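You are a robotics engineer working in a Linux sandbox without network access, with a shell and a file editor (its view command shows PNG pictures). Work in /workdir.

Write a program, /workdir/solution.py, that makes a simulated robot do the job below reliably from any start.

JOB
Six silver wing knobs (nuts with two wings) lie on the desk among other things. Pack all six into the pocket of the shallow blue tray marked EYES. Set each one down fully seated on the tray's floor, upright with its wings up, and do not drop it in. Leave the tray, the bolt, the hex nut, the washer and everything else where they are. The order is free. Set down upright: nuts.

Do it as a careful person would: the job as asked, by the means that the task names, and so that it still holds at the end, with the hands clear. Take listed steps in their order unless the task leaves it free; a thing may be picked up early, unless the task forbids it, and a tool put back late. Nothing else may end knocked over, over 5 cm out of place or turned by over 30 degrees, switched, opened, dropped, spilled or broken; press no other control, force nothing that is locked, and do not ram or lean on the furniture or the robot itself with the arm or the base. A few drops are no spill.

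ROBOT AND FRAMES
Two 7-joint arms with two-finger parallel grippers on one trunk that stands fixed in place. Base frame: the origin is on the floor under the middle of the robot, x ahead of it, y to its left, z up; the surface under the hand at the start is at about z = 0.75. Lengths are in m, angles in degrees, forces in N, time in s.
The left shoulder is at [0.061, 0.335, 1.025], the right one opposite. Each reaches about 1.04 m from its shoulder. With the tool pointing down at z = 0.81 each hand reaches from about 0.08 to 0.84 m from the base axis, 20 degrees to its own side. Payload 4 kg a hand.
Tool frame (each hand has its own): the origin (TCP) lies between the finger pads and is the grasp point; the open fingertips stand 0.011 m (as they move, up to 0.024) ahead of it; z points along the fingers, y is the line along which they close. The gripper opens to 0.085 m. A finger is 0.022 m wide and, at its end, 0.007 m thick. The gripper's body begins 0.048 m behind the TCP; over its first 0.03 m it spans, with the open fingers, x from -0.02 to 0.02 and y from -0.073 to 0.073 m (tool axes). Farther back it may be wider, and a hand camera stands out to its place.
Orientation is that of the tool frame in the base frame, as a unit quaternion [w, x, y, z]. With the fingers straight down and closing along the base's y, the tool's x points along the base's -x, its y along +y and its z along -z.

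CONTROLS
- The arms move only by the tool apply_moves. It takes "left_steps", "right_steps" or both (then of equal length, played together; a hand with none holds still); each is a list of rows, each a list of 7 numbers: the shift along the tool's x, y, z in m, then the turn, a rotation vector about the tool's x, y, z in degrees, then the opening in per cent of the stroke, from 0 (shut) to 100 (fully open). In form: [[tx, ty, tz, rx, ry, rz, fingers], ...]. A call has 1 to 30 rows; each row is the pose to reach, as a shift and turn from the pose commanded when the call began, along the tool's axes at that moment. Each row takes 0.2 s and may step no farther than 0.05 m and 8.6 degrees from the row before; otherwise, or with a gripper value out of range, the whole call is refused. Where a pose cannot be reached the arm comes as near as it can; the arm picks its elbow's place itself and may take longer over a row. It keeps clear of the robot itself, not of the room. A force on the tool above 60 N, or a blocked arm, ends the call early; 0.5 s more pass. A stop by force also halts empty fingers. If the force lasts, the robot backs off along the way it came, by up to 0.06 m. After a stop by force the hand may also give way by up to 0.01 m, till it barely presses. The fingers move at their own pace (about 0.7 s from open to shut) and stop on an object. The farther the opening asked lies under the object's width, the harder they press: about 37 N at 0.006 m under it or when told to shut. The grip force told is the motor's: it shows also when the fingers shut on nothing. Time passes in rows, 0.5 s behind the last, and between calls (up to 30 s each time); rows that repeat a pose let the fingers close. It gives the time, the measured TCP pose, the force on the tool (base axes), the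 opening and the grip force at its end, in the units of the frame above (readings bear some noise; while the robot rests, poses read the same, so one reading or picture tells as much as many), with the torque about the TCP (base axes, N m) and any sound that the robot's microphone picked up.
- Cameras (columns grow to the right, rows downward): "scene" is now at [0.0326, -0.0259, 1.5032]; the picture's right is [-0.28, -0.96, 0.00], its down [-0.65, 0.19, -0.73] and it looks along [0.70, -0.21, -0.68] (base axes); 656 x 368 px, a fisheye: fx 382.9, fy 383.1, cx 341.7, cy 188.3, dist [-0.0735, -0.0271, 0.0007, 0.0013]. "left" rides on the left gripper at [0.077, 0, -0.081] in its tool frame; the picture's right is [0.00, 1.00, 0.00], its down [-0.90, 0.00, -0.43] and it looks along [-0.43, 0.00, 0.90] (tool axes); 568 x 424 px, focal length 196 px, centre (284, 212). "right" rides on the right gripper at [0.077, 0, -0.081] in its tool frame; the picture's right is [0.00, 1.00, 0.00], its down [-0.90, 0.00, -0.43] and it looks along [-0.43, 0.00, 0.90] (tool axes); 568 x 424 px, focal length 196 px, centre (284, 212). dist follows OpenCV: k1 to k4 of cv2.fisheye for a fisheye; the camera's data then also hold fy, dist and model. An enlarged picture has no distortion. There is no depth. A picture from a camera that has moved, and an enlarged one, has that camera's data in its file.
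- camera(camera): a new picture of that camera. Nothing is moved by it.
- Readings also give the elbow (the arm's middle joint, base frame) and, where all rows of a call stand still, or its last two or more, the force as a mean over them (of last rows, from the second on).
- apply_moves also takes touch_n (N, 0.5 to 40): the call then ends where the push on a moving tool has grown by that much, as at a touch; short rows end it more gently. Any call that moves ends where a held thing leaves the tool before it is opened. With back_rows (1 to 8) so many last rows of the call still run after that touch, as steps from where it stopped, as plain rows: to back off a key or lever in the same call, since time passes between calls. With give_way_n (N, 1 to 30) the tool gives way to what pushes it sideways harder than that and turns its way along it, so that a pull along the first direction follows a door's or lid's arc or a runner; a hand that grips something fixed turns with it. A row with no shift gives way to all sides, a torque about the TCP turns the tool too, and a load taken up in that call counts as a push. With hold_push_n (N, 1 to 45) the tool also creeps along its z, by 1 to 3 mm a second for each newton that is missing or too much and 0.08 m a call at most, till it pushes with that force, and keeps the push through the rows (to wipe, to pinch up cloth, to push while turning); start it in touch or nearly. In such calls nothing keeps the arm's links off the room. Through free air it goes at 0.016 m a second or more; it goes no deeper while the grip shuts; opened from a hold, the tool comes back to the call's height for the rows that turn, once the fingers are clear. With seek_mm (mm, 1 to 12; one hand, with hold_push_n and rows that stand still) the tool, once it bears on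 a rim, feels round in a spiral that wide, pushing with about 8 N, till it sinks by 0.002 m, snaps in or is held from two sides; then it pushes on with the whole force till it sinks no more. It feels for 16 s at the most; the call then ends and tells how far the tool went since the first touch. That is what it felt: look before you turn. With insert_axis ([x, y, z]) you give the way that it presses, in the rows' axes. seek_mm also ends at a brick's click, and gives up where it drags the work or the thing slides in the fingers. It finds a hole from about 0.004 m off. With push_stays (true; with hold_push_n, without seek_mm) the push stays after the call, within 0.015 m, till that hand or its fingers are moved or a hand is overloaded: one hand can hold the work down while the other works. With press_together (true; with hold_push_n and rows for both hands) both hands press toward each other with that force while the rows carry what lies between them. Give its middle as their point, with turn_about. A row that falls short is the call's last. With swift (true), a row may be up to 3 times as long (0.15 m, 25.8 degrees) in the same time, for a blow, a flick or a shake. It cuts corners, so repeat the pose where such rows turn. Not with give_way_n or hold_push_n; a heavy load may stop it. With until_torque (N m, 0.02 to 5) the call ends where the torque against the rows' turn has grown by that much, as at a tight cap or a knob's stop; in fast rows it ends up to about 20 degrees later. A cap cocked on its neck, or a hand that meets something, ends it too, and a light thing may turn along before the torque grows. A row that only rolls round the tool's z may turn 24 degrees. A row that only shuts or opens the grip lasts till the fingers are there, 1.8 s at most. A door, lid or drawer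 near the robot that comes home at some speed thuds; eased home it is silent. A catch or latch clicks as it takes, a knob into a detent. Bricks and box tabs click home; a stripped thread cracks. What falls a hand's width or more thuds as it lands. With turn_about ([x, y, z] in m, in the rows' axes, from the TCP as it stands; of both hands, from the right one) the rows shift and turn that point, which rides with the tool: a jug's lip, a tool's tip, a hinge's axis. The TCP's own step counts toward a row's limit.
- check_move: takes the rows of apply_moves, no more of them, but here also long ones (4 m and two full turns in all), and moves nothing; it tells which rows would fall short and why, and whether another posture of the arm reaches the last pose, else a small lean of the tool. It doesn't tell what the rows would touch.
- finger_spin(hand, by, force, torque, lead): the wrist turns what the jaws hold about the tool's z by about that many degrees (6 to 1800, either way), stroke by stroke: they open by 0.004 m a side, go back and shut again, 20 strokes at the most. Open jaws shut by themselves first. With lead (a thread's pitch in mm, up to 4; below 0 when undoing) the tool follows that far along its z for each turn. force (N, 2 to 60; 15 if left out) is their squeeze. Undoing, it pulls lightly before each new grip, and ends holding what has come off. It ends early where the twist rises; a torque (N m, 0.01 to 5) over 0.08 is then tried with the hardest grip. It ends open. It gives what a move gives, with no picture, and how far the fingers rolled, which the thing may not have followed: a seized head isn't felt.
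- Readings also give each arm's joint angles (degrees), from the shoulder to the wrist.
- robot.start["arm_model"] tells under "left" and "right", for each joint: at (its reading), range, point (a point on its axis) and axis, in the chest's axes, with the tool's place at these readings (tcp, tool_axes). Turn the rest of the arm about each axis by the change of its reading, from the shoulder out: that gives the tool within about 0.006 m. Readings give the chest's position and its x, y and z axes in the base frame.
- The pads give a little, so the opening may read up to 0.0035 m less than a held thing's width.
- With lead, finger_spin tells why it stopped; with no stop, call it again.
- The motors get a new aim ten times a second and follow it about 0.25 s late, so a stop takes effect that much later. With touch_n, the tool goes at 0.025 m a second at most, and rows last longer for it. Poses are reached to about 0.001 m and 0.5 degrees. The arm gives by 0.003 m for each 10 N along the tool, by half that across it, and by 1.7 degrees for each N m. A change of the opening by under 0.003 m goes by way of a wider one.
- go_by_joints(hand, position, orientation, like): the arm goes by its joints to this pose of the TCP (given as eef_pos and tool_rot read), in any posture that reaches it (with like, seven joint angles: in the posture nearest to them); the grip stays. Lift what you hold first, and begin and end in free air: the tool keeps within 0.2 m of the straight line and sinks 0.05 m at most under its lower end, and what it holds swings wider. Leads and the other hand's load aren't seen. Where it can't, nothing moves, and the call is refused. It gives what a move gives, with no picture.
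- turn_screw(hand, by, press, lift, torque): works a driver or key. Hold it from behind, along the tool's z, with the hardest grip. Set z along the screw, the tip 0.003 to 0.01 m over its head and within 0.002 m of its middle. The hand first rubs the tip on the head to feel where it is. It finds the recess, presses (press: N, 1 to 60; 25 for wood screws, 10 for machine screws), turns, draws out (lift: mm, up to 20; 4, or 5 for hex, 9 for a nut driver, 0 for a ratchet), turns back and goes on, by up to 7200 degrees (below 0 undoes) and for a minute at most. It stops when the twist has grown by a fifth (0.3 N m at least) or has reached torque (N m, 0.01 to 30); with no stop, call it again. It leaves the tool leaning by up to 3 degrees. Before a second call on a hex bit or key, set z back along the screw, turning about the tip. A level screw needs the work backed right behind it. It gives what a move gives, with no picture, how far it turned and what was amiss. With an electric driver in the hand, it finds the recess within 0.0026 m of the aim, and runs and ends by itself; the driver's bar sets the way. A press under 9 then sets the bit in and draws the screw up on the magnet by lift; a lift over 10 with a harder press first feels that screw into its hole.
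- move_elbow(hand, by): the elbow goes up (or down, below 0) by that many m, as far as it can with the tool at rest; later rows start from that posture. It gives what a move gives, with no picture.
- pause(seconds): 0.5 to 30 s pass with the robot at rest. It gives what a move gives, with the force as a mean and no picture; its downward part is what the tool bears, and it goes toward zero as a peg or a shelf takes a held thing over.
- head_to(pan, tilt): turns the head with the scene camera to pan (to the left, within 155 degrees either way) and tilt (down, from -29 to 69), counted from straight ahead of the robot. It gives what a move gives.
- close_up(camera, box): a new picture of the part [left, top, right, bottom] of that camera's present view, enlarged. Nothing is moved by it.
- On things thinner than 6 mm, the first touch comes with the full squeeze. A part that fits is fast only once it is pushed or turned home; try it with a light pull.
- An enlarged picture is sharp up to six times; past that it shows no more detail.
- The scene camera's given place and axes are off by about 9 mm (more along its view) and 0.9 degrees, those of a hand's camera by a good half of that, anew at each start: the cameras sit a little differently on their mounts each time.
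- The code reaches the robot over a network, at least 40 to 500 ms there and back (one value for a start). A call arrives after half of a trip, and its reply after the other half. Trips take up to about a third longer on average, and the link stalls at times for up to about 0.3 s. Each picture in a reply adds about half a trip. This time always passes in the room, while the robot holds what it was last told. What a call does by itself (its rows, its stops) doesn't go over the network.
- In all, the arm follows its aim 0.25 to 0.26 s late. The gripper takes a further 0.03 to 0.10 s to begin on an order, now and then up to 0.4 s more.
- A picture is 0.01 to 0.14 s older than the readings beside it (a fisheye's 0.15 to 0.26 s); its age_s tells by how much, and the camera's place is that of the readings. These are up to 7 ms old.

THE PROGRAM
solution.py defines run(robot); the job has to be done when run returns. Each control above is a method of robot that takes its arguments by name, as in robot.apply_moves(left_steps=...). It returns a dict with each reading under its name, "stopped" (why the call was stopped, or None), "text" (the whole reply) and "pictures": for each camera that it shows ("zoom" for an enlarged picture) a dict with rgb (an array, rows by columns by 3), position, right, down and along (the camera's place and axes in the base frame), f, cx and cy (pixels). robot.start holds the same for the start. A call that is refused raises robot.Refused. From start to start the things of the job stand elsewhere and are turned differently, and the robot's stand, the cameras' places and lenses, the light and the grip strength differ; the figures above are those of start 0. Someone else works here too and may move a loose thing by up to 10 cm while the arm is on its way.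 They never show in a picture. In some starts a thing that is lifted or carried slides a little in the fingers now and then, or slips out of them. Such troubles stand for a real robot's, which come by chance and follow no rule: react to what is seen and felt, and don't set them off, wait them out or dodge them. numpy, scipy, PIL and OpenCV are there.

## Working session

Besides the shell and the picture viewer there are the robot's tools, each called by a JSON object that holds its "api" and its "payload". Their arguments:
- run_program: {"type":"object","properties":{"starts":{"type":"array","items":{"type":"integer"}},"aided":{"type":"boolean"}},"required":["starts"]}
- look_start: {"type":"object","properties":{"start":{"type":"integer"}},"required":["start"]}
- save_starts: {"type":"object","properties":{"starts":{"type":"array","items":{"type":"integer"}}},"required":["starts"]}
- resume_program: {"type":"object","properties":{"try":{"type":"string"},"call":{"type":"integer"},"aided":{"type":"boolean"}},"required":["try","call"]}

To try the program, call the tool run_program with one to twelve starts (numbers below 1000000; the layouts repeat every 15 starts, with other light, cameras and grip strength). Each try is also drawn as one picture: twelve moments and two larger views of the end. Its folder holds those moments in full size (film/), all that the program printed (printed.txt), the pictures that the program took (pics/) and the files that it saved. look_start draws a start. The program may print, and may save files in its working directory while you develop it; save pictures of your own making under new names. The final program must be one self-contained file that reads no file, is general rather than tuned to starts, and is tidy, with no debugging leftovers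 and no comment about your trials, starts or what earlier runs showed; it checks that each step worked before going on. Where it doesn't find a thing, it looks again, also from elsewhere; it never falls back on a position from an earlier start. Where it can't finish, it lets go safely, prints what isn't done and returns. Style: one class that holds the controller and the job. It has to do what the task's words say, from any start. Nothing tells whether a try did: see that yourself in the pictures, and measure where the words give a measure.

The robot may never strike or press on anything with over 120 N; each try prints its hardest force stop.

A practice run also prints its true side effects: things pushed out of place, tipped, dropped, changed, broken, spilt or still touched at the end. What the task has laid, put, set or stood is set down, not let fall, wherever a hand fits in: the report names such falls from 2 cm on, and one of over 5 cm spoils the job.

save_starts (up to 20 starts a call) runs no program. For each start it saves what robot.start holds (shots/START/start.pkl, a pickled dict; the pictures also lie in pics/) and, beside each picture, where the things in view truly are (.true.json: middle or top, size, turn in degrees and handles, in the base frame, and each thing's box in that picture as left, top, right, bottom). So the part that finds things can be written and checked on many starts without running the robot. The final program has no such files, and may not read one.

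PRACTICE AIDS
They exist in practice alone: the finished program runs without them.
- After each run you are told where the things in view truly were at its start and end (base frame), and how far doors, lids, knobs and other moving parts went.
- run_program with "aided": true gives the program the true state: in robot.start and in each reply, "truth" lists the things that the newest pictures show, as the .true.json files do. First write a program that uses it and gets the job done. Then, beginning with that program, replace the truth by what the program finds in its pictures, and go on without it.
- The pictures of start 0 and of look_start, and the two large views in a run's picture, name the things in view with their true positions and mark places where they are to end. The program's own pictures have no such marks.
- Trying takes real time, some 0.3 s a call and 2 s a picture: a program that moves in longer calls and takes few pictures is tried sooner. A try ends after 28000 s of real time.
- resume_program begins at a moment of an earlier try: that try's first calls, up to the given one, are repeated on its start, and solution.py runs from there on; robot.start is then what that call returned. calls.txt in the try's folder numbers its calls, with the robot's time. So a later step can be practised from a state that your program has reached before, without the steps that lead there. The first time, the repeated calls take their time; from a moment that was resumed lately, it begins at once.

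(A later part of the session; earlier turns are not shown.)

```bash
cd /workdir && wc -l dev/core.py && sed -n 1,420p dev/core.py
```

```text
978 dev/core.py
"""Packs the six wing nuts into the blue tray, each set down upright on its floor.

A hand's pose is (x, y, z, yaw, tilt): the fingers point down, lean by `tilt` about the line along which they
close, and are turned by `yaw` about the vertical. Yaw is not wrapped, as the wrist cannot turn round and round.
Things are found by fitting their edges to the hand cameras' pictures. Whatever is not seen to be bare desk is
an obstacle in a height map, against which all grips and routes are planned.
"""
import cv2
import numpy as np
from scipy import ndimage, optimize
from scipy.spatial.transform import Rotation

NUT_COUNT = 6
DESK_Z = 0.75

# The wing nut, with its wings along x and its origin half way up.
NUT_MIDDLE, HUB_HEIGHT, HUB_FOOT, HUB_TOP, BORE, WING_HALF = 0.0096, 0.0092, 0.008, 0.0063, 0.00365, 0.00135
WING_OUTLINE = 1e-3 * np.array([(7.6, 2.7), (15.7, 9.7), (18.0, 13.0), (19.1, 15.7), (18.5, 18.0), (16.2, 19.1),
                                (14.0, 18.6), (12.5, 17.0), (5.4, 9.0)])
WING_SPAN, WING_TIP = 0.0382, 0.0157  # across the wings' tips, and their height
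RESTS = {"upright": (0.0, NUT_MIDDLE), "lying": (114.0, 0.0052)}  # roll about the wings, height of the origin

# The tray, with its long side along x, and the six places in it, where the wings lie along y.
TRAY_HALF = np.array([0.0695, 0.0495])
TRAY_HEIGHT, TRAY_CORNER, TRAY_WALL, TRAY_FLOOR = 0.032, 0.007, 0.0035, 0.004
SLOTS = [(x, y) for x in (0.0, -0.037, 0.037) for y in (-0.022, 0.022)]

# The robot.
SIDES = {"left": 1, "right": -1}
SHOULDER = np.array([0.061, 0.335, 1.025])
UPPER_ARM, FOREARM, WRIST, SWIVEL, STROKE = 0.4208, 0.3143, 0.3096, np.radians(22), 0.085
POSTURE = [-15, 28, -45, 88, 20, 75, 145]
EYE = np.array([0.0772, -0.0002, -0.0814])
EYE_AXES = np.array([[0, 1, 0], [-0.9026, 0, -0.4305], [-0.4305, 0, 0.9026]]).T
PAD_EDGES = 1e-3 * np.array([[(-11.6, 0, -6.4), (-11.6, 0, -37.4)], [(10.4, 1.6, -5.4), (10.4, 1.6, -37.4)],
                             [(10.4, 6.8, -5.4), (10.4, 6.8, -37.4)], [(9.2, 0.3, -2.3), (9.2, 6.5, -2.3)],
                             [(10.4, 2, -38.2), (10.4, 6.5, -38.2)]])
TILTS = (0, 10, -10, 17, -17, 24, -24, 31, -31)
SKEWS = (0, 17, -17)
PICK_GAP, RELEASE_GAP = 0.012, 0.005  # how much wider than the nut the fingers open
CARRY_HEIGHT = 0.042  # of the nut's underside over the desk

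# The height map.
CELL, CORNER, GRID = 0.002, np.array([0.15, -0.7]), (480, 620)
LEVELS = 1e-3 * np.r_[0:60:4, 60:140:10, 140:451:50]


def turn(axis, degrees):
    c, s = np.cos(np.radians(degrees)), np.sin(np.radians(degrees))
    i, j = {"x": (1, 2), "y": (2, 0), "z": (0, 1)}[axis]
    m = np.eye(3)
    m[i, i], m[i, j], m[j, i], m[j, j] = c, -s, s, c
    return m


def unit(v):
    return v / np.linalg.norm(v, axis=-1, keepdims=True)


def apart(a, b):
    """The level distance between points."""
    return np.linalg.norm(np.asarray(a)[..., :2] - np.asarray(b)[..., :2], axis=-1)


def ring(radius, z, n=24):
    a = np.linspace(0, 2 * np.pi, n, endpoint=False)
    return np.stack([radius * np.cos(a), radius * np.sin(a), np.full(n, z)], 1)


def climb(score, start, steps, fineness):
    """The best point of a score near a start."""
    start, steps = np.array(start, float), np.array(steps, float)
    options = dict(initial_simplex=np.vstack([np.zeros(len(start)), np.eye(len(start))]), xatol=fineness, fatol=1,
                   maxfev=50 * len(start))
    best = optimize.minimize(lambda v: -score(start + v * steps), 0 * start, method="Nelder-Mead", options=options)
    return start + best.x * steps


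# ---------------------------------------------------------------------------------------------------- shapes

HUB = np.vstack([ring(HUB_FOOT, -NUT_MIDDLE), ring(HUB_TOP, HUB_HEIGHT - NUT_MIDDLE)])
WINGS = [np.array([(side * u, t, z - NUT_MIDDLE) for u, z in WING_OUTLINE for t in (-WING_HALF, WING_HALF)])
         for side in (1, -1)]
FACES = {1: [ring(r, HUB_HEIGHT - NUT_MIDDLE) for r in (BORE, HUB_TOP)],
         -1: [ring(r, -NUT_MIDDLE) for r in (BORE, HUB_FOOT)]}
NUT_POINTS = np.vstack([HUB[::2], *WINGS])


def nut_axes(nut):
    return turn("z", nut["yaw"]) @ turn("x", RESTS[nut["rest"]][0])


def tray_rim(tray):
    """The outline of a tray that stands at (x, y, yaw)."""
    corners = (TRAY_HALF - TRAY_CORNER) * [(1, 1), (-1, 1), (-1, -1), (1, -1)]
    a = np.radians(90 * np.arange(4)[:, None] + np.linspace(0, 90, 4))
    points = corners[:, None] + TRAY_CORNER * np.stack([np.cos(a), np.sin(a)], -1)
    return points.reshape(-1, 2) @ turn("z", tray[2])[:2, :2].T + tray[:2]


def distance_to_nut(nut, points):
    x, y, z = ((points - nut["centre"]) @ nut_axes(nut)).T
    hub = np.hypot(np.maximum(np.hypot(x, y) - HUB_FOOT, 0), np.maximum(z + NUT_MIDDLE - HUB_HEIGHT, 0))
    wings = np.maximum(np.abs([x, y, z]) - [[WING_SPAN / 2], [WING_HALF], [NUT_MIDDLE]], 0)
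    return np.minimum(hub, np.linalg.norm(wings, axis=0))


def distance_to_walls(tray, points):
    x, y = (np.abs((points[:, :2] - tray[:2]) @ turn("z", tray[2])[:2, :2]) - TRAY_HALF + TRAY_CORNER).T
    outside = np.hypot(np.maximum(x, 0), np.maximum(y, 0)) + np.minimum(np.maximum(x, y), 0) - TRAY_CORNER
    level = np.maximum(np.abs(outside + TRAY_WALL / 2) - TRAY_WALL / 2, 0)
    return np.hypot(level, np.maximum(points[:, 2] - DESK_Z - TRAY_HEIGHT, 0))


def tool_axes(poses):
    yaw, tilt = np.radians(poses[..., 3]), np.radians(poses[..., 4])
    cy, sy, ct, st = np.cos(yaw), np.sin(yaw), np.cos(tilt), np.sin(tilt)
    rows = [(-cy * ct, -sy, -cy * st), (-sy * ct, cy, -sy * st), (st, 0 * st, -ct)]
    return np.stack([np.stack(row, -1) for row in rows], -2)


def raised(poses, by):
    return poses + np.array([0, 0, by, 0, 0])


def tip_reach(width):
    """How far the fingertips stand ahead of the TCP at an opening."""
    return np.sqrt(0.0575 ** 2 - (width / 2 - 0.0055) ** 2) - 0.033


def box_edges(low, high, step):
    ticks = [np.linspace(a, b, 1 + int(np.ceil((b - a) / step))) for a, b in zip(low, high)]
    points = np.stack(np.meshgrid(*ticks), -1).reshape(-1, 3)
    return points[(np.isclose(points, low) | np.isclose(points, high)).sum(1) >= 2]


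def hand_shape(width, load=None, step=0.0035):
    """Balls (x, y, z, radius) in the tool frame that cover the hand at an opening, and the points of its load."""
    tip, half = tip_reach(width), width / 2
    finger = [((-0.011, half, tip - 0.006), (0.011, half + 0.007, tip), step, 0.0),
              ((-0.011, half, tip - 0.038), (0.011, half + 0.013, tip - 0.006), step, 0.0),
              ((-0.02, 0, tip - 0.046), (0.02, half + 0.024, tip - 0.04), 2 * step, 0.0),
              ((-0.02, 0, tip - 0.065), (0.02, half + 0.033, tip - 0.05), 3 * step, 0.002),
              ((-0.02, 0, -0.08), (0.02, max(0.066, half + 0.033), -0.052), 4 * step, 0.003)]
    body = [((-0.057, -0.019, -0.12), (0, 0.019, -0.08), 4 * step, 0.004),
            ((0.04, -0.022, -0.116), (0.096, 0.022, -0.082), 4 * step, 0.004),
            ((0, -0.045, -0.16), (0.074, 0.045, -0.128), 6 * step, 0.004)]
    fingers, bodies = ([np.insert(box_edges(*box), 3, radius, 1) for *box, radius in part] for part in (finger, body))
    column = [(0, 0, z, 0.05 if z > -0.25 else 0.07) for z in np.arange(-0.085, -0.34, -0.02)]
    carried = [] if load is None else [np.insert(load, 3, 0.0, 1)]
    return np.vstack(fingers + [f * (1, -1, 1, 1) for f in fingers] + bodies + [column] + carried)


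def arm_shape(side, poses):
    """Wrist and elbow at these poses, and how far, in degrees or mm, the arm is beyond what it does with ease."""
    axes = tool_axes(poses)
    wrist = poses[..., :3] - WRIST * axes[..., 2]
    shoulder = SHOULDER * (1, side, 1)
    span = np.linalg.norm(wrist - shoulder, axis=-1, keepdims=True)
    way = (wrist - shoulder) / span
    out = unit(np.cross((0, 0, 1), way))
    along = (UPPER_ARM ** 2 - FOREARM ** 2 + span ** 2) / (2 * span)
    across = np.sqrt(np.maximum(UPPER_ARM ** 2 - along ** 2, 0))
    elbow = shoulder + along * way + across * (np.cos(SWIVEL) * np.cross(way, out) + side * np.sin(SWIVEL) * out)
    forearm = np.einsum("...i,...ij->...j", unit(wrist - elbow), axes)
    bend = np.degrees(np.arccos(forearm[..., 2]))
    roughly = poses[..., 3] - np.degrees(np.arctan2(way[..., 1], way[..., 0]))
    roll = roughly + (np.degrees(np.arctan2(-forearm[..., 1], -forearm[..., 0])) - roughly + 180) % 360 - 180
    steep = np.degrees(np.arcsin(way[..., 2]) + np.arctan2(across, along)[..., 0])
    beyond = [1000 * (span[..., 0] - 0.721), 1000 * (0.27 - span[..., 0]), 3 * (steep - 79), bend - 108, 22 - bend,
              np.abs(roll - 180) - 140, 1000 * (0.3 - poses[..., 0]), 1000 * (-0.25 - side * poses[..., 1])]
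    return wrist, elbow, np.max(beyond, 0)


# -------------------------------------------------------------------------------------------------- pictures

def project(pic, points):
    """Array indices (column, row) of points in a picture."""
    d = np.asarray(points) - pic["position"]
    depth = np.maximum(d @ pic["along"], 1e-3)
    return np.stack([pic["cx"] + pic["f"] * (d @ pic["right"]) / depth,
                     pic["cy"] + pic["f"] * (d @ pic["down"]) / depth], -1) - 0.5


def on_plane(pic, uv, z):
    """The point at height z that a picture shows at (column, row)."""
    ray = pic["f"] * pic["along"] + (uv[0] + 0.5 - pic["cx"]) * pic["right"] + (uv[1] + 0.5 - pic["cy"]) * pic["down"]
    return pic["position"] + ray * (z - pic["position"][2]) / ray[2]


def shifted(pic, offset):
    """A picture with its camera moved by (right, down, along) and rolled about its view."""
    axes = np.column_stack([pic["right"], pic["down"], pic["along"]])
    right, down, along = (axes @ turn("z", offset[3])).T
    return dict(pic, position=pic["position"] + axes @ offset[:3], right=right, down=down, along=along)


def sample(image, uv):
    uv = np.asarray(uv, np.float32)
    return cv2.remap(image, uv[..., 0], uv[..., 1], cv2.INTER_LINEAR)


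def patch(pic, point, half, pixel):
    """The picture as its camera would take it when aimed at the point, at a set scale."""
    along = unit(point - pic["position"])
    right = unit(pic["right"] - along * (along @ pic["right"]))
    down = np.cross(along, right)
    n = 2 * int(half / pixel)
    t = (np.arange(n) + 0.5 - n / 2) * pixel
    uv = project(pic, point + t[None, :, None] * right + t[:, None, None] * down).astype(np.float32)
    shrink = np.linalg.norm(uv[n // 2, n // 2] - uv[n // 2, n // 2 - 1])
    rgb = cv2.GaussianBlur(pic["rgb"], (0, 0), 0.45 * shrink) if 1.2 < shrink < 10 else pic["rgb"]
    rgb = cv2.remap(rgb, uv[..., 0], uv[..., 1], cv2.INTER_CUBIC, borderMode=cv2.BORDER_REPLICATE)
    return dict(rgb=rgb, position=pic["position"], right=right, down=down, along=along, cx=n / 2, cy=n / 2,
                f=np.linalg.norm(point - pic["position"]) / pixel)


def gradients(rgb, blur):
    logs = np.log(cv2.GaussianBlur(rgb.astype(np.float32), (0, 0), blur) + 12)
    return logs, cv2.Sobel(logs, cv2.CV_32F, 1, 0, scale=1 / 8), cv2.Sobel(logs, cv2.CV_32F, 0, 1, scale=1 / 8)


def edge_field(rgb, blur, soft):
    """Edge strength, which saturates at a slope of `soft`, times (cos, sin) of twice the edge normal's angle."""
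    _, gx, gy = gradients(rgb, blur)
    power = (gx * gx + gy * gy).mean(2) + soft ** 2
    return np.dstack([(gx * gx - gy * gy).mean(2), (2 * gx * gy).mean(2)]) / power[..., None]


def doubled(normals):
    x, y = normals.T
    return np.stack([x * x - y * y, 2 * x * y], 1)


def blueness(rgb):
    c = cv2.GaussianBlur(rgb.astype(np.float32), (0, 0), 0.6)
    return (c[..., 2] - c[..., 0]) / (c[..., 2] + c[..., 0] + 30)


def bare_desk(pic):
    """The pixels that show the bare desk: the bright stretch without edges that covers most before the robot."""
    logs, gx, gy = gradients(pic["rgb"], 0.8)
    light = logs.mean(2)
    smooth = (np.hypot(gx, gy).max(2) < 0.022) & (light > np.percentile(light, 90) - 0.95)
    smooth = cv2.erode((smooth & (blueness(pic["rgb"]) < 0.1)).astype(np.uint8), np.ones((3, 3), np.uint8))
    labels = cv2.connectedComponents(smooth, connectivity=4)[1]
    before = np.mgrid[0.3:0.9:0.01, -0.4:0.3:0.01, DESK_Z:DESK_Z + 0.5].reshape(3, -1).T
    uv = project(pic, before)
    uv = uv[np.all((uv >= 0) & (uv < labels.shape[::-1]), 1)].astype(int)
    largest = 1 + np.bincount(labels[uv[:, 1], uv[:, 0]], minlength=2)[1:].argmax()
    return cv2.dilate((labels == largest).astype(np.uint8), np.ones((5, 5), np.uint8))


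def outline(uv, spacing):
    """Evenly spaced points round the convex hull of picture points, their outward normals, and the hull."""
    hull = cv2.convexHull(uv.astype(np.float32))[:, 0].astype(float)
    side = np.roll(hull, -1, 0) - hull
    length = np.hypot(*side.T) + 1e-9
    ends = np.cumsum(length)
    at = np.linspace(0, ends[-1], 1 + int(ends[-1] / spacing), endpoint=False)
    k = np.searchsorted(ends, at)
    way = side / length[:, None]
    normal = np.stack([way[:, 1], -way[:, 0]], 1)
    return hull[k] + way[k] * (at - ends[k] + length[k])[:, None], normal[k], (hull, normal)


def depth_in(points, hull):
    """How far each point lies inside a hull from outline(); negative outside."""
    corner, normal = hull
    return ((corner * normal).sum(1) - points @ normal.T).min(1)


def nut_edges(pic, centre, axes):
    """The edges that a wing nut shows in a picture: points, doubled normals, and whether they are a wing's."""
    shapes = [HUB, *WINGS, *FACES[1 if (pic["position"] - centre) @ axes[:, 2] > 0 else -1]]
    uv = np.split(project(pic, np.vstack(shapes) @ axes.T + centre), np.cumsum([len(s) for s in shapes])[:-1])
    lines = [outline(u, 2.5) for u in uv]
    points, normals, on_wing = [], [], []
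    for k, (p, n, _) in enumerate(lines):
        wing = k in (1, 2)
        seen = np.all([depth_in(p, lines[cover][2]) < -1 for cover in ((0,) if wing else (1, 2))], 0)
        if k == 4:
            seen &= depth_in(p, lines[0][2]) > 2
        points.append(p[seen])
        normals.append(n[seen])
        on_wing.append(np.full(seen.sum(), wing))
    return np.vstack(points), doubled(np.vstack(normals)), np.concatenate(on_wing)


def fit_nut(pic, near, floor, reach=0.012):
    """The wing nut, upright or lying, that best explains the edges near a point, with a score from 0 to 1."""
    view = patch(pic, np.array([near[0], near[1], floor + 0.008]), 0.026 + reach, 0.0004)
    fine = edge_field(view["rgb"], 1.0, 0.02)
    coarse = cv2.GaussianBlur(fine, (0, 0), 1.2)
    span = np.arange(-reach, reach + 1e-6, 0.0008) / 0.0004
    shifts = np.stack(np.meshgrid(span, span), -1).reshape(-1, 1, 2)
    found = []
    for rest, (roll, height) in RESTS.items():
        start = np.array([near[0], near[1], floor + height])

        def agreement(v):
            points, angles, on_wing = nut_edges(view, (v[0], v[1], start[2]), turn("z", v[2]) @ turn("x", roll))
            return (sample(fine, points[None])[0] * angles).sum(1), on_wing

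        trials = []
        for yaw in range(0, 360 if roll else 180, 8 if roll else 6):
            points, angles, _ = nut_edges(view, start, turn("z", yaw) @ turn("x", roll))
            scores = sample(coarse, points + shifts).reshape(len(shifts), -1) @ angles.ravel().astype(np.float32)
            centre = on_plane(view, project(view, start) + shifts[scores.argmax(), 0], start[2])
            trials.append((scores.max() / len(points), centre[0], centre[1], yaw))
        for trial in sorted(trials)[-2:]:
            v = climb(lambda v: agreement(v)[0].mean(), trial[1:], (0.0006, 0.0006, 2.5), 0.1)
            edges, on_wing = agreement(v)
            found.append(dict(centre=np.array([v[0], v[1], start[2]]), yaw=v[2], rest=rest, floor=floor,
                              score=edges.mean(), wings=edges[on_wing].mean()))
    DBG("      fit", np.round(near[:2], 3), [(f["rest"][0], np.round(f["centre"][:2], 4).tolist(), round(f["yaw"]), round(float(f["score"]), 2), round(float(f["wings"]), 2)) for f in (max(found[:2], key=lambda n: n["score"]), max(found[2:], key=lambda n: n["score"]))])
    return max(found, key=lambda nut: nut["score"])


def fit_tray(pic, starts):
    """The tray's (x, y, yaw) whose outline best parts blue from desk, and the share of that outline which does."""
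    blue = np.clip((blueness(pic["rgb"]) - 0.03) / 0.2, 0, 1)
    light = cv2.GaussianBlur(pic["rgb"].astype(np.float32).mean(2), (0, 0), 0.6)
    desk = ((1 - blue) * np.clip(5 * light / np.percentile(light, 90) - 1.25, 0, 1)).astype(np.float32)

    def score(tray, offsets):
        corners = [np.insert(tray_rim(tray), 2, DESK_Z + z, 1) for z in (0, TRAY_HEIGHT)]
        points, normals, _ = outline(np.clip(project(pic, np.vstack(corners)), -2000, 2000), 4)
        steps = np.array(offsets)[:, None, None] * normals
        return (sample(blue, points - steps) * sample(desk, points + steps)).mean()

    def refined(tray, offsets, size):
        return climb(lambda v: score(v, offsets), tray, (size / 1000, size / 1000, size), 0.07)

    best = max((refined(start, (2, 5, 10, 20), 12) for start in starts), key=lambda v: score(v, (2, 5)))
    best = refined(refined(best, (1, 2, 4), 3), (0.7, 1.5), 1)
    return best, score(best, (2,))


def fit_mount(pic, width):
    """How far a hand camera sits off its given place, from the finger pads' edges in its picture; and a score."""
    ends = np.concatenate([(PAD_EDGES + (0, width / 2, tip_reach(width))) * (1, side, 1) for side in (1, -1)])
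    given = dict(pic, position=EYE, right=EYE_AXES[:, 0], down=EYE_AXES[:, 1], along=EYE_AXES[:, 2])
    t = np.linspace(0, 1, 12)[:, None]
    fine = edge_field(pic["rgb"], 1.2, 0.03)
    coarse = cv2.GaussianBlur(fine, (0, 0), 3)

    def score(offset, field):
        uv = project(shifted(given, offset), ends)
        angles = -doubled(unit(uv[:, 1] - uv[:, 0]))
        return (sample(field, uv[:, :1] * (1 - t) + uv[:, 1:] * t) * angles[:, None]).sum(2).mean()

    grid = 1e-3 * np.mgrid[-12:13, -12:13, -21:22:3, :1].reshape(4, -1).T
    trials = sorted(grid, key=lambda offset: score(offset, coarse))[-4:]
    for field in (coarse, fine):
        trials = [climb(lambda v: score(v, field), v, (0.0003, 0.0003, 0.001, 0.4), 0.05) for v in trials]
    best = max(trials, key=lambda offset: score(offset, fine))
    return best, score(best, fine)


# ------------------------------------------------------------------------------------------------ height map

def cells(points):
    """The map's (row, column) under points."""
    index = np.rint((np.asarray(points)[..., :2] - CORNER) / CELL).astype(int)
    return np.clip(index[..., 0], 0, GRID[0] - 1), np.clip(index[..., 1], 0, GRID[1] - 1)


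def footprint(points, grown=0.0):
    """The cells within a distance of the convex hull of points."""
    mask = np.zeros(GRID, np.uint8)
    corners = np.rint(16 * (np.asarray(points)[:, 1::-1] - CORNER[::-1]) / CELL).astype(np.int32)
    cv2.fillConvexPoly(mask, cv2.convexHull(corners), 1, shift=4)
    return room(mask == 0) <= grown if grown else mask > 0


def hull_of(mask):
    """The cells within the convex hull of a mask's cells."""
    return footprint(CORNER + CELL * np.argwhere(mask)) if mask.any() else mask


def room(free):
    """For each cell, the distance to the nearest one that is not free."""
    return CELL * cv2.distanceTransform(free.astype(np.uint8), cv2.DIST_L2, 5)


def from_above(pic, mask, height):
    """A mask of a picture's pixels as it falls on the map's cells at a height over the desk."""
    lens = np.array([[pic["f"], 0, pic["cx"] - 0.5], [0, pic["f"], pic["cy"] - 0.5], [0, 0, 1]])
    plane = np.column_stack([(0, CELL, 0), (CELL, 0, 0), (*CORNER, DESK_Z + height) - pic["position"]])
    to_picture = lens @ np.array([pic["right"], pic["down"], pic["along"]]) @ plane
    flags = cv2.INTER_NEAREST | cv2.WARP_INVERSE_MAP
    ahead = to_picture[2, 0] * np.arange(GRID[1]) + to_picture[2, 1] * np.arange(GRID[0])[:, None] > -to_picture[2, 2]
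    return (cv2.warpPerspective(mask.astype(np.uint8), to_picture, GRID[::-1], flags=flags) > 0) & ahead


def distance_field(top):
    """The distance to the nearest obstacle of a height map, for each level and cell."""
    flat = [np.clip(room(top <= level + 1e-4) - CELL / 2, 0, 1) ** 2 for level in LEVELS]
    field = np.array(flat)
    for k in range(1, len(LEVELS)):
        for j in range(k):
            np.minimum(field[k], flat[j] + np.float32((LEVELS[k] - LEVELS[j + 1]) ** 2), out=field[k])
    return np.sqrt(field)


def risk(clearance, comfortable):
    """A cost that is nought from a comfortable clearance on and grows steeply toward none."""
    return np.maximum(1 - clearance / comfortable, 0) ** 2 + 4 * np.maximum(1 - clearance / 0.004, 0) ** 2


class NutPacker:
    """The controller and the job. A step that does not work raises RuntimeError; the job then looks again."""

    def __init__(self, robot):
        self.robot = robot
        self.readings = robot.start
        self.random = np.random.default_rng(0)
        self.mounts = {}  # each hand camera's offset from its given place
        self.openings = {hand: robot.start[hand + "_grip_width"] for hand in SIDES}
```

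```bash
cd /workdir && sed -n 420,720p dev/core.py
```

```text
        self.openings = {hand: robot.start[hand + "_grip_width"] for hand in SIDES}
        self.working = None  # the hand that is over the desk; the other one is parked
        self.grip = None  # how that hand holds a nut, if it does
        self.top = np.full(GRID, LEVELS[-1], np.float32)
        self.desk = np.zeros(GRID, bool)
        self.field = None
        self.tray, self.tray_score = None, 0.0
        self.nuts = []
        self.target = None  # the nut in work
        self.troubles = []  # where nuts stood with which something went wrong

    # ------------------------------------------------------------------------------------------------ motion

    def axes(self, hand):
        return Rotation.from_quat(np.roll(self.readings[hand + "_tool_rot"], -1)).as_matrix()

    def pose(self, hand):
        position, axes, side = np.array(self.readings[hand + "_eef_pos"]), self.axes(hand), SIDES[hand]
        yaw = np.degrees(np.arctan2(-axes[0, 1], axes[1, 1]))
        way = position - SHOULDER * (1, side, 1)
        roughly = 180 - side * self.readings[hand + "_joint angles"][6] + np.degrees(np.arctan2(way[1], way[0]))
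        tilt = np.degrees(np.arctan2(axes[2, 0], -axes[2, 2]))
        return np.array([*position, yaw + 360 * round((roughly - yaw) / 360), tilt])

    def play(self, hand, poses, **options):
        """Sends poses as the rows of one call; returns why it was stopped, if it was."""
        position, axes = np.array(self.readings[hand + "_eef_pos"]), self.axes(hand)
        turns = Rotation.from_matrix(axes.T @ tool_axes(poses)).as_rotvec(degrees=True)
        fingers = np.full(len(poses), min(100, 100 * self.openings[hand] / STROKE))
        rows = np.column_stack([(poses[:, :3] - position) @ axes, turns, fingers])
        self.readings = self.robot.apply_moves(**{hand + "_steps": rows.tolist()}, **options)
        return self.readings["stopped"]

    def move(self, hand, *corners, step=0.03):
        """Goes in straight lines through poses, and checks that the hand got to the last one."""
        poses = [self.pose(hand)]
        for corner in corners:
            way = corner - poses[-1]
            rows = int(1 + max(np.linalg.norm(way[:3]) / step, np.linalg.norm(way[3:]) / 7.5))
            poses += list(np.linspace(poses[-1], corner, rows + 1)[1:])
        for part in np.array_split(np.array(poses[1:]), 1 + len(poses) // 22):
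            stopped = self.play(hand, np.vstack([part, part[-1]]))
            miss = self.pose(hand) - part[-1]
            if stopped or np.linalg.norm(miss[:3]) > 0.008 or np.linalg.norm(miss[3:]) > 4:
                raise RuntimeError(f"the {hand} hand did not get where it was sent: {stopped or 'out of reach'}")

    def lower(self, hand, goal):
        """Goes down to a pose, in stages that each correct the one before, until it touches something.

        Returns how far above the pose it ended, and whether by a touch.
        """
        height = self.pose(hand)[2] - goal[2]
        for above, step in ((height - 0.012, 0.005), (0.01, 0.005), (0.0, 0.002)):
            start = self.pose(hand)
            rows = int(np.ceil((start[2] - goal[2] - above) / step))
            if rows > 0 and above >= 0:
                if self.play(hand, np.linspace(start, raised(goal, above), min(rows, 30) + 1)[1:], touch_n=3):
                    return self.pose(hand)[2] - goal[2], True
        return self.pose(hand)[2] - goal[2], False

    def set_fingers(self, hand, width):
        self.openings[hand] = width
        self.play(hand, np.array([self.pose(hand)] * 2))
        return self.readings[hand + "_grip_width"]

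    def park(self, hand, travel):
        side = SIDES[hand]
        travel(hand, np.array([0.38, side * 0.5, 0.96, 180 - side * 90, 0]))

    def clear_the_view(self):
        """Brings both arms into their usual posture and out of the head camera's view of the desk."""
        for hand, side in SIDES.items():
            if np.abs(np.subtract(self.readings[hand + "_joint angles"], POSTURE)).max() > 75:
                x, y, _, yaw, tilt = self.pose(hand)
                self.play(hand, np.linspace(self.pose(hand), (min(x, 0.45), y, 1.19, yaw, tilt), 12))
                self.readings = self.robot.go_by_joints(hand=hand, position=[0.45, side * 0.22, 1.19],
                                                        orientation=[0, 0, 1, 0], like=POSTURE)
            _, y, _, yaw, _ = self.pose(hand)
            back = np.array([0.4, y, 0.96, yaw + side * 40, 0])
            self.park(hand, lambda hand, pose: self.move(hand, back, pose))

    def take_turn(self, hand):
        if self.working not in (None, hand):
            self.park(self.working, self.travel)
        self.working = hand

    # ---------------------------------------------------------------------------------------------- planning

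    def distance(self, points):
        """How far points are from the height map, the tray's walls and the nuts other than the one in work."""
        if self.field is None:
            gap, nearest = ndimage.distance_transform_edt(~self.desk, CELL, return_indices=True)
            self.field = distance_field(np.where(gap < 0.05, self.top[tuple(nearest)], 0))
        level = np.clip(np.searchsorted(LEVELS, points[..., 2] - DESK_Z, "right") - 1, 0, None)
        distance = self.field[(level, *cells(points))]
        low = points[..., 2] < DESK_Z + 0.07
        some, nearest = points[low], distance[low]
        if self.tray is not None:
            nearest = np.minimum(nearest, distance_to_walls(self.tray, some))
        for nut in self.nuts:
            if nut is not self.target:
                near = np.abs(some - nut["centre"]).max(1) < 0.06
                nearest[near] = np.minimum(nearest[near], distance_to_nut(nut, some[near]))
        distance[low] = nearest
        return distance

    def space_at(self, points):
        """How much free desk or tray floor there is round points (x, y)."""
        return np.minimum(self.distance(np.insert(points[:, :2], 2, DESK_Z + 0.006, 1)), room(self.desk)[cells(points)] + 0.02)

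    def judge(self, hand, poses, shape):
        """The clearance of hand and forearm at each pose, and how far the arm is beyond its ease there."""
        wrist, elbow, beyond = arm_shape(SIDES[hand], poses)
        points = poses[:, None, :3] + shape[:, :3] @ tool_axes(poses).transpose(0, 2, 1)
        forearm = wrist[:, None] + (elbow - wrist)[:, None] * np.linspace(0.1, 0.7, 7)[:, None]
        return np.minimum((self.distance(points) - shape[:, 3]).min(1), self.distance(forearm).min(1) - 0.06), beyond

    def costs(self, hand, poses, shape, comfortable, lift=0.0):
        """The cost of being at each pose, and of rising from it; infinite where that cannot be done."""
        beyond = np.maximum(*(arm_shape(SIDES[hand], p)[2] for p in (poses, raised(poses, lift))))
        cost = np.full(len(poses), np.inf)
        for some in np.array_split(np.flatnonzero(beyond <= 0), 1 + len(poses) // 500):
            clearance = self.judge(hand, poses[some], shape)[0]
            cost[some] = np.where(clearance > 0.0012, risk(clearance, comfortable), np.inf)
        return cost + 0.1 * np.maximum(1 + beyond / 20, 0) ** 2

    def travel(self, hand, goal):
        """Goes to a pose by a short route that keeps clear of things, and a load low over the desk."""
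        start = self.pose(hand)
        width = max(self.openings[hand], self.readings[hand + "_grip_width"])
        shape = hand_shape(width, self.grip["load"] if self.grip else None, 0.008)
        ends, beyond_ends = self.judge(hand, np.array([start, goal]), shape)
        lowest = min(start[2], goal[2])

        def assess(vias, samples):
            """For routes by way of two poses each: their cost, and how much clearance and reach they lack."""
            corners = np.concatenate([[[start]] * len(vias), vias, [[goal]] * len(vias)], 1)
            legs = np.diff(corners, axis=1)
            poses = corners[:, :-1, None] + legs[:, :, None] * np.linspace(0, 1, samples + 1)[1:, None]
            clearance, beyond = (v.reshape(poses.shape[:3]) for v in self.judge(hand, poses.reshape(-1, 5), shape))
            beyond = np.maximum(beyond - max(beyond_ends.max(), 0) - 5, 0)
            at_ends = [c - 0.0015 + 0.3 * np.maximum(apart(poses, end) - 0.03, 0) for c, end in zip(ends, (start, goal))]
            lack = np.maximum(np.minimum(np.minimum(*at_ends), 0.007) - clearance, 0) * 1000 + beyond
            toll = 1 + 3 * risk(clearance, 0.025) + 2 * lack
            if self.grip:
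                toll += 60 * (poses[..., 2] - lowest) + 10 * ~self.desk[cells(poses)]
            lengths = np.linalg.norm(legs * (1, 1, 1, 0.001, 0.003), axis=2)
            return (lengths * toll.mean(2)).sum(1), clearance.min((1, 2)), lack.max((1, 2))

        straight = np.linspace(start, goal, 4)[1:3]
        for attempt in range(7):
            vias = straight
            for spread in (1, 0.7, 0.5, 0.3, 0.2, 0.1) if attempt else ():
                trials = vias + spread * self.random.normal(size=(60, 2, 5)) * (0.08, 0.08, 0.02 * attempt, 40, 15)
                trials[..., 2] = np.maximum(trials[..., 2], lowest)
                trials[0] = vias
                vias = trials[assess(trials, 8 + 3 * attempt)[0].argmin()]
            _, clearance, lack = assess(vias[None], 60)
            if not lack and (attempt or clearance > min(0.025, ends.min() - 0.002)):
                DBG("   travel", hand, np.round(start, 3), np.round(goal, 3), "straight" if vias is straight else np.round(vias, 2).tolist(), "clear", np.round(clearance, 3), np.round(ends, 3), attempt)
                corners = [*vias, goal] if attempt else [goal]
                return self.move(hand, *corners, step=0.018 if self.grip or clearance < 0.015 else 0.035)
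        raise RuntimeError(f"the {hand} hand finds no clear way")

    def go_to_see(self, target, distance, hands=SIDES, angles=(0, 12, 24), slant=0):
        """Brings a hand camera to where it sees a point, at one of some angles to the fingers; returns the hand."""
        yaw, tilt, angle = (v.ravel() for v in np.meshgrid(np.arange(-30, 400, 15), (-24, -12, 0, 12, 24), angles))
        poses = np.column_stack([np.zeros((len(yaw), 3)), yaw, tilt])
        axes = tool_axes(poses)
        sight = axes[..., 2] * np.cos(np.radians(angle))[:, None] - axes[..., 0] * np.sin(np.radians(angle))[:, None]
        poses[:, :3] = (target[0], target[1], DESK_Z) - distance * sight - axes @ EYE
        options = []
        for hand in hands:
            cost = self.costs(hand, poses, hand_shape(self.openings[hand], step=0.008), 0.04)
            cost += 0.01 * np.abs(np.abs(angle - tilt) - slant) + 0.003 * np.abs(tilt)
            cost += 0.001 * np.abs(yaw - self.pose(hand)[3]) + 0.4 * (hand != self.working)
            cost += 0.005 * slant * self.random.random(len(cost)) + np.where(poses[:, 2] < DESK_Z + 0.07, np.inf, 0)
            options.append((cost.min(), hand, cost.argmin()))
        cost, hand, k = min(options)
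        if not np.isfinite(cost):
            raise RuntimeError("no hand gets a view of that place")
        self.take_turn(hand)
        self.travel(hand, poses[k])
        return hand

    @staticmethod
    def grips(nut):
        """The ways to hold a nut: by the hub or by the wings' tips. `swing` is the change of tilt that stands it up."""
        tips = nut["centre"] + nut_axes(nut) @ (0, 0, WING_TIP - NUT_MIDDLE)
        if nut["rest"] == "upright":
            ways = [(skew, tilt, 0, 2 * HUB_FOOT) for skew in SKEWS for tilt in TILTS]
            ways += [(90, tilt, 0, WING_SPAN) for tilt in TILTS]
        else:
            ways = [(-90, 52, -90, WING_SPAN), (90, -40, 90, WING_SPAN)]
        for skew, tilt, swing, width in ways:
            turns = np.arange(-720, 721, 180 if nut["rest"] == "upright" else 360)
            poses = np.array([(0, 0, 0, nut["yaw"] + skew + extra, tilt) for extra in turns])
            axes = tool_axes(poses)
            low_corner = np.array([-0.011 * np.sign(tilt), 0, tip_reach(width)])
            if width == WING_SPAN and nut["rest"] == "upright":
                poses[:, :3] = tips - axes @ (0, 0, tip_reach(width) - 0.008)
            else:
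                contact = low_corner * (min(abs(tilt) / 44, 1), 1, 1)
                poses[:, :3] = (tips if width == WING_SPAN else nut["centre"]) - axes @ contact
                poses[:, 2] = nut["floor"] + (0.001 if nut["rest"] == "upright" else 0) - (axes[0] @ low_corner)[2]
            centre = (nut["centre"] - poses[0, :3]) @ axes[0]
            yield dict(poses=poses, skew=skew, tilt=tilt, swing=swing, width=width, centre=centre,
                       load=NUT_POINTS @ nut_axes(nut).T @ axes[0] + centre)

    def best_place(self, hand, grip, spots, floor):
        """The cost and the pose for setting a held nut down on the best of some spots (x, y, wings' yaw, cost)."""
        spots = np.vstack([spots - np.outer(spots[:, 2] // 180 - k, (0, 0, 180, 0)) for k in range(-1, 3)])
        poses = np.zeros((len(spots), 5))
        poses[:, 3:] = (grip["skew"], grip["tilt"] + grip["swing"])
        shape = hand_shape(grip["width"] + RELEASE_GAP, grip["load"])
        poses[:, 2] = floor - (grip["load"] @ tool_axes(poses[0])[2]).min()
        poses[:, 3] += spots[:, 2]
        poses[:, :2] = spots[:, :2] - (tool_axes(poses) @ grip["centre"])[:, :2]
        cost = self.costs(hand, poses, shape, 0.008, CARRY_HEIGHT) + spots[:, 3]
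        change = np.abs(poses - grip["pose"])
        cost += 0.0003 * change[:, 3] + 0.3 * ((apart(poses, grip["pose"]) > 0.008) | (change[:, 3] > 6))
        return cost.min(), poses[cost.argmin()]

    def tray_spots(self, anywhere=False):
        """The free slots of the tray, or all of its free floor, as spots for best_place()."""
        spin = turn("z", self.tray[2])[:2, :2].T
        slots = np.array(SLOTS) @ spin + self.tray[:2]
        slots = slots[self.space_at(slots) > HUB_FOOT + 0.004]
        if not anywhere:
            return np.array([(*slot, self.tray[2] + 90 + skew, (skew / 50) ** 2) for slot in slots
                             for skew in (0, 12, -12, 24, -24)]).reshape(-1, 4)
        points = np.mgrid[-0.052:0.053:0.004, -0.032:0.033:0.004].reshape(2, -1).T @ spin + self.tray[:2]
        points = points[self.space_at(points) > HUB_FOOT + 0.005]
        off_slot = np.min([apart(points, slot) for slot in slots] + [np.full(len(points), 0.03)], 0)
        return np.array([(*points[k], self.tray[2] + yaw, 20 * off_slot[k]) for k in np.argsort(off_slot)[:60]
                         for yaw in range(0, 180, 22)]).reshape(-1, 4)

    def desk_spots(self, near):
        """Roomy spots on the desk that both hands reach, as spots for best_place()."""
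        points = np.mgrid[0.38:0.7:0.03, -0.21:0.22:0.03].reshape(2, -1).T
        cost = 20 * np.maximum(0.07 - self.space_at(points), 0) + 0.3 * apart(points, near) + apart(points, (0.5, 0)) ** 2
        best = [k for k in np.argsort(cost) if not self.in_tray(points[k], 0.03)][:12]
        return np.array([(*points[k], yaw, cost[k]) for k in best for yaw in range(0, 180, 30)])

    def in_tray(self, point, margin=0.0):
        if self.tray is None:
            return False
        return bool(np.all(np.abs((point[:2] - self.tray[:2]) @ turn("z", self.tray[2])[:2, :2]) < TRAY_HALF + margin))

    def tries(self, nut):
        return sum(apart(nut["centre"], point) < 0.025 for point in self.troubles)

    def best_transfer(self, nut, picks):
        """Of some picks (cost, hand, grip), the one with the best place for the nut: its hand, grip, pose and floor.

        A slot of the tray comes first, then a handier spot on the desk, and last any other room in the tray.
        """
        destinations = [(4.0 if nut["staged"] else 1.2, self.desk_spots(nut["centre"]), DESK_Z)]
        if nut["rest"] == "upright":
            destinations += [(toll, self.tray_spots(toll > 0), DESK_Z + TRAY_FLOOR) for toll in (0, 2.2)]
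        lowest, best = 8.0, None
        for toll, spots, floor in sorted(destinations, key=lambda d: d[0]):
            for cost, hand, grip in sorted(picks, key=lambda pick: pick[0]):
                if len(spots) and toll + cost < lowest:
                    more, pose = self.best_place(hand, grip, spots, floor)
                    if toll + cost + more < lowest:
                        lowest, best = toll + cost + more, (hand, grip, pose, floor)
                        DBG_best = "toll %.1f pick %.2f place %.2f" % (toll, cost, more)
        if best is None:
            raise RuntimeError("no grip and place suit a nut")
        DBG("  plan", np.round(nut["centre"], 4), round(nut["yaw"]), nut["rest"], best[0], np.round(best[1]["pose"], 3), "skew", best[1]["skew"], "->", np.round(best[2], 3), DBG_best)
        return best

    def plan(self, nut):
        """The hand and the grip with which to take a nut."""
        DBG_STATE(self, nut)
        self.target, picks = nut, []
        for grip in self.grips(nut):
            shape = hand_shape(grip["width"] + PICK_GAP)
            for hand in SIDES:
                cost = self.costs(hand, grip["poses"], shape, 0.012, 0.06)
                change = np.abs(grip["poses"][:, 3:] - self.pose(hand)[3:])
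                cost += 0.0003 * change[:, 0] + 0.1 * (change.max(1) > 20) + 0.15 * (hand != self.working)
                cost += 0.3 * (grip["tilt"] / 30) ** 2 + 0.15 * (grip["skew"] != 0) + 0.05 * (grip["tilt"] < 0)
                cost += 0.3 * self.tries(nut) * self.random.random(len(cost))
                picks.append((cost.min(), hand, dict(grip, pose=grip["poses"][cost.argmin()])))
        return self.best_transfer(nut, picks)[:2]

    # ----------------------------------------------------------------------------------------------- looking

    def carve(self, pic, bare, lowest=0.0):
        """Lowers the height map to the rays along which a picture shows the bare desk."""
        for level in LEVELS[LEVELS >= lowest]:
            seen = from_above(pic, bare, level)
            self.top[seen] = np.minimum(self.top[seen], level)
        self.field = None

    def look_with_head(self):
        """Finds the desk and a first height map, with a margin for the doubt about the head camera's place."""
        self.readings = self.robot.head_to(pan=0, tilt=52)
        rows, columns = self.robot.start["pictures"]["scene"]["rgb"].shape[:2]
```

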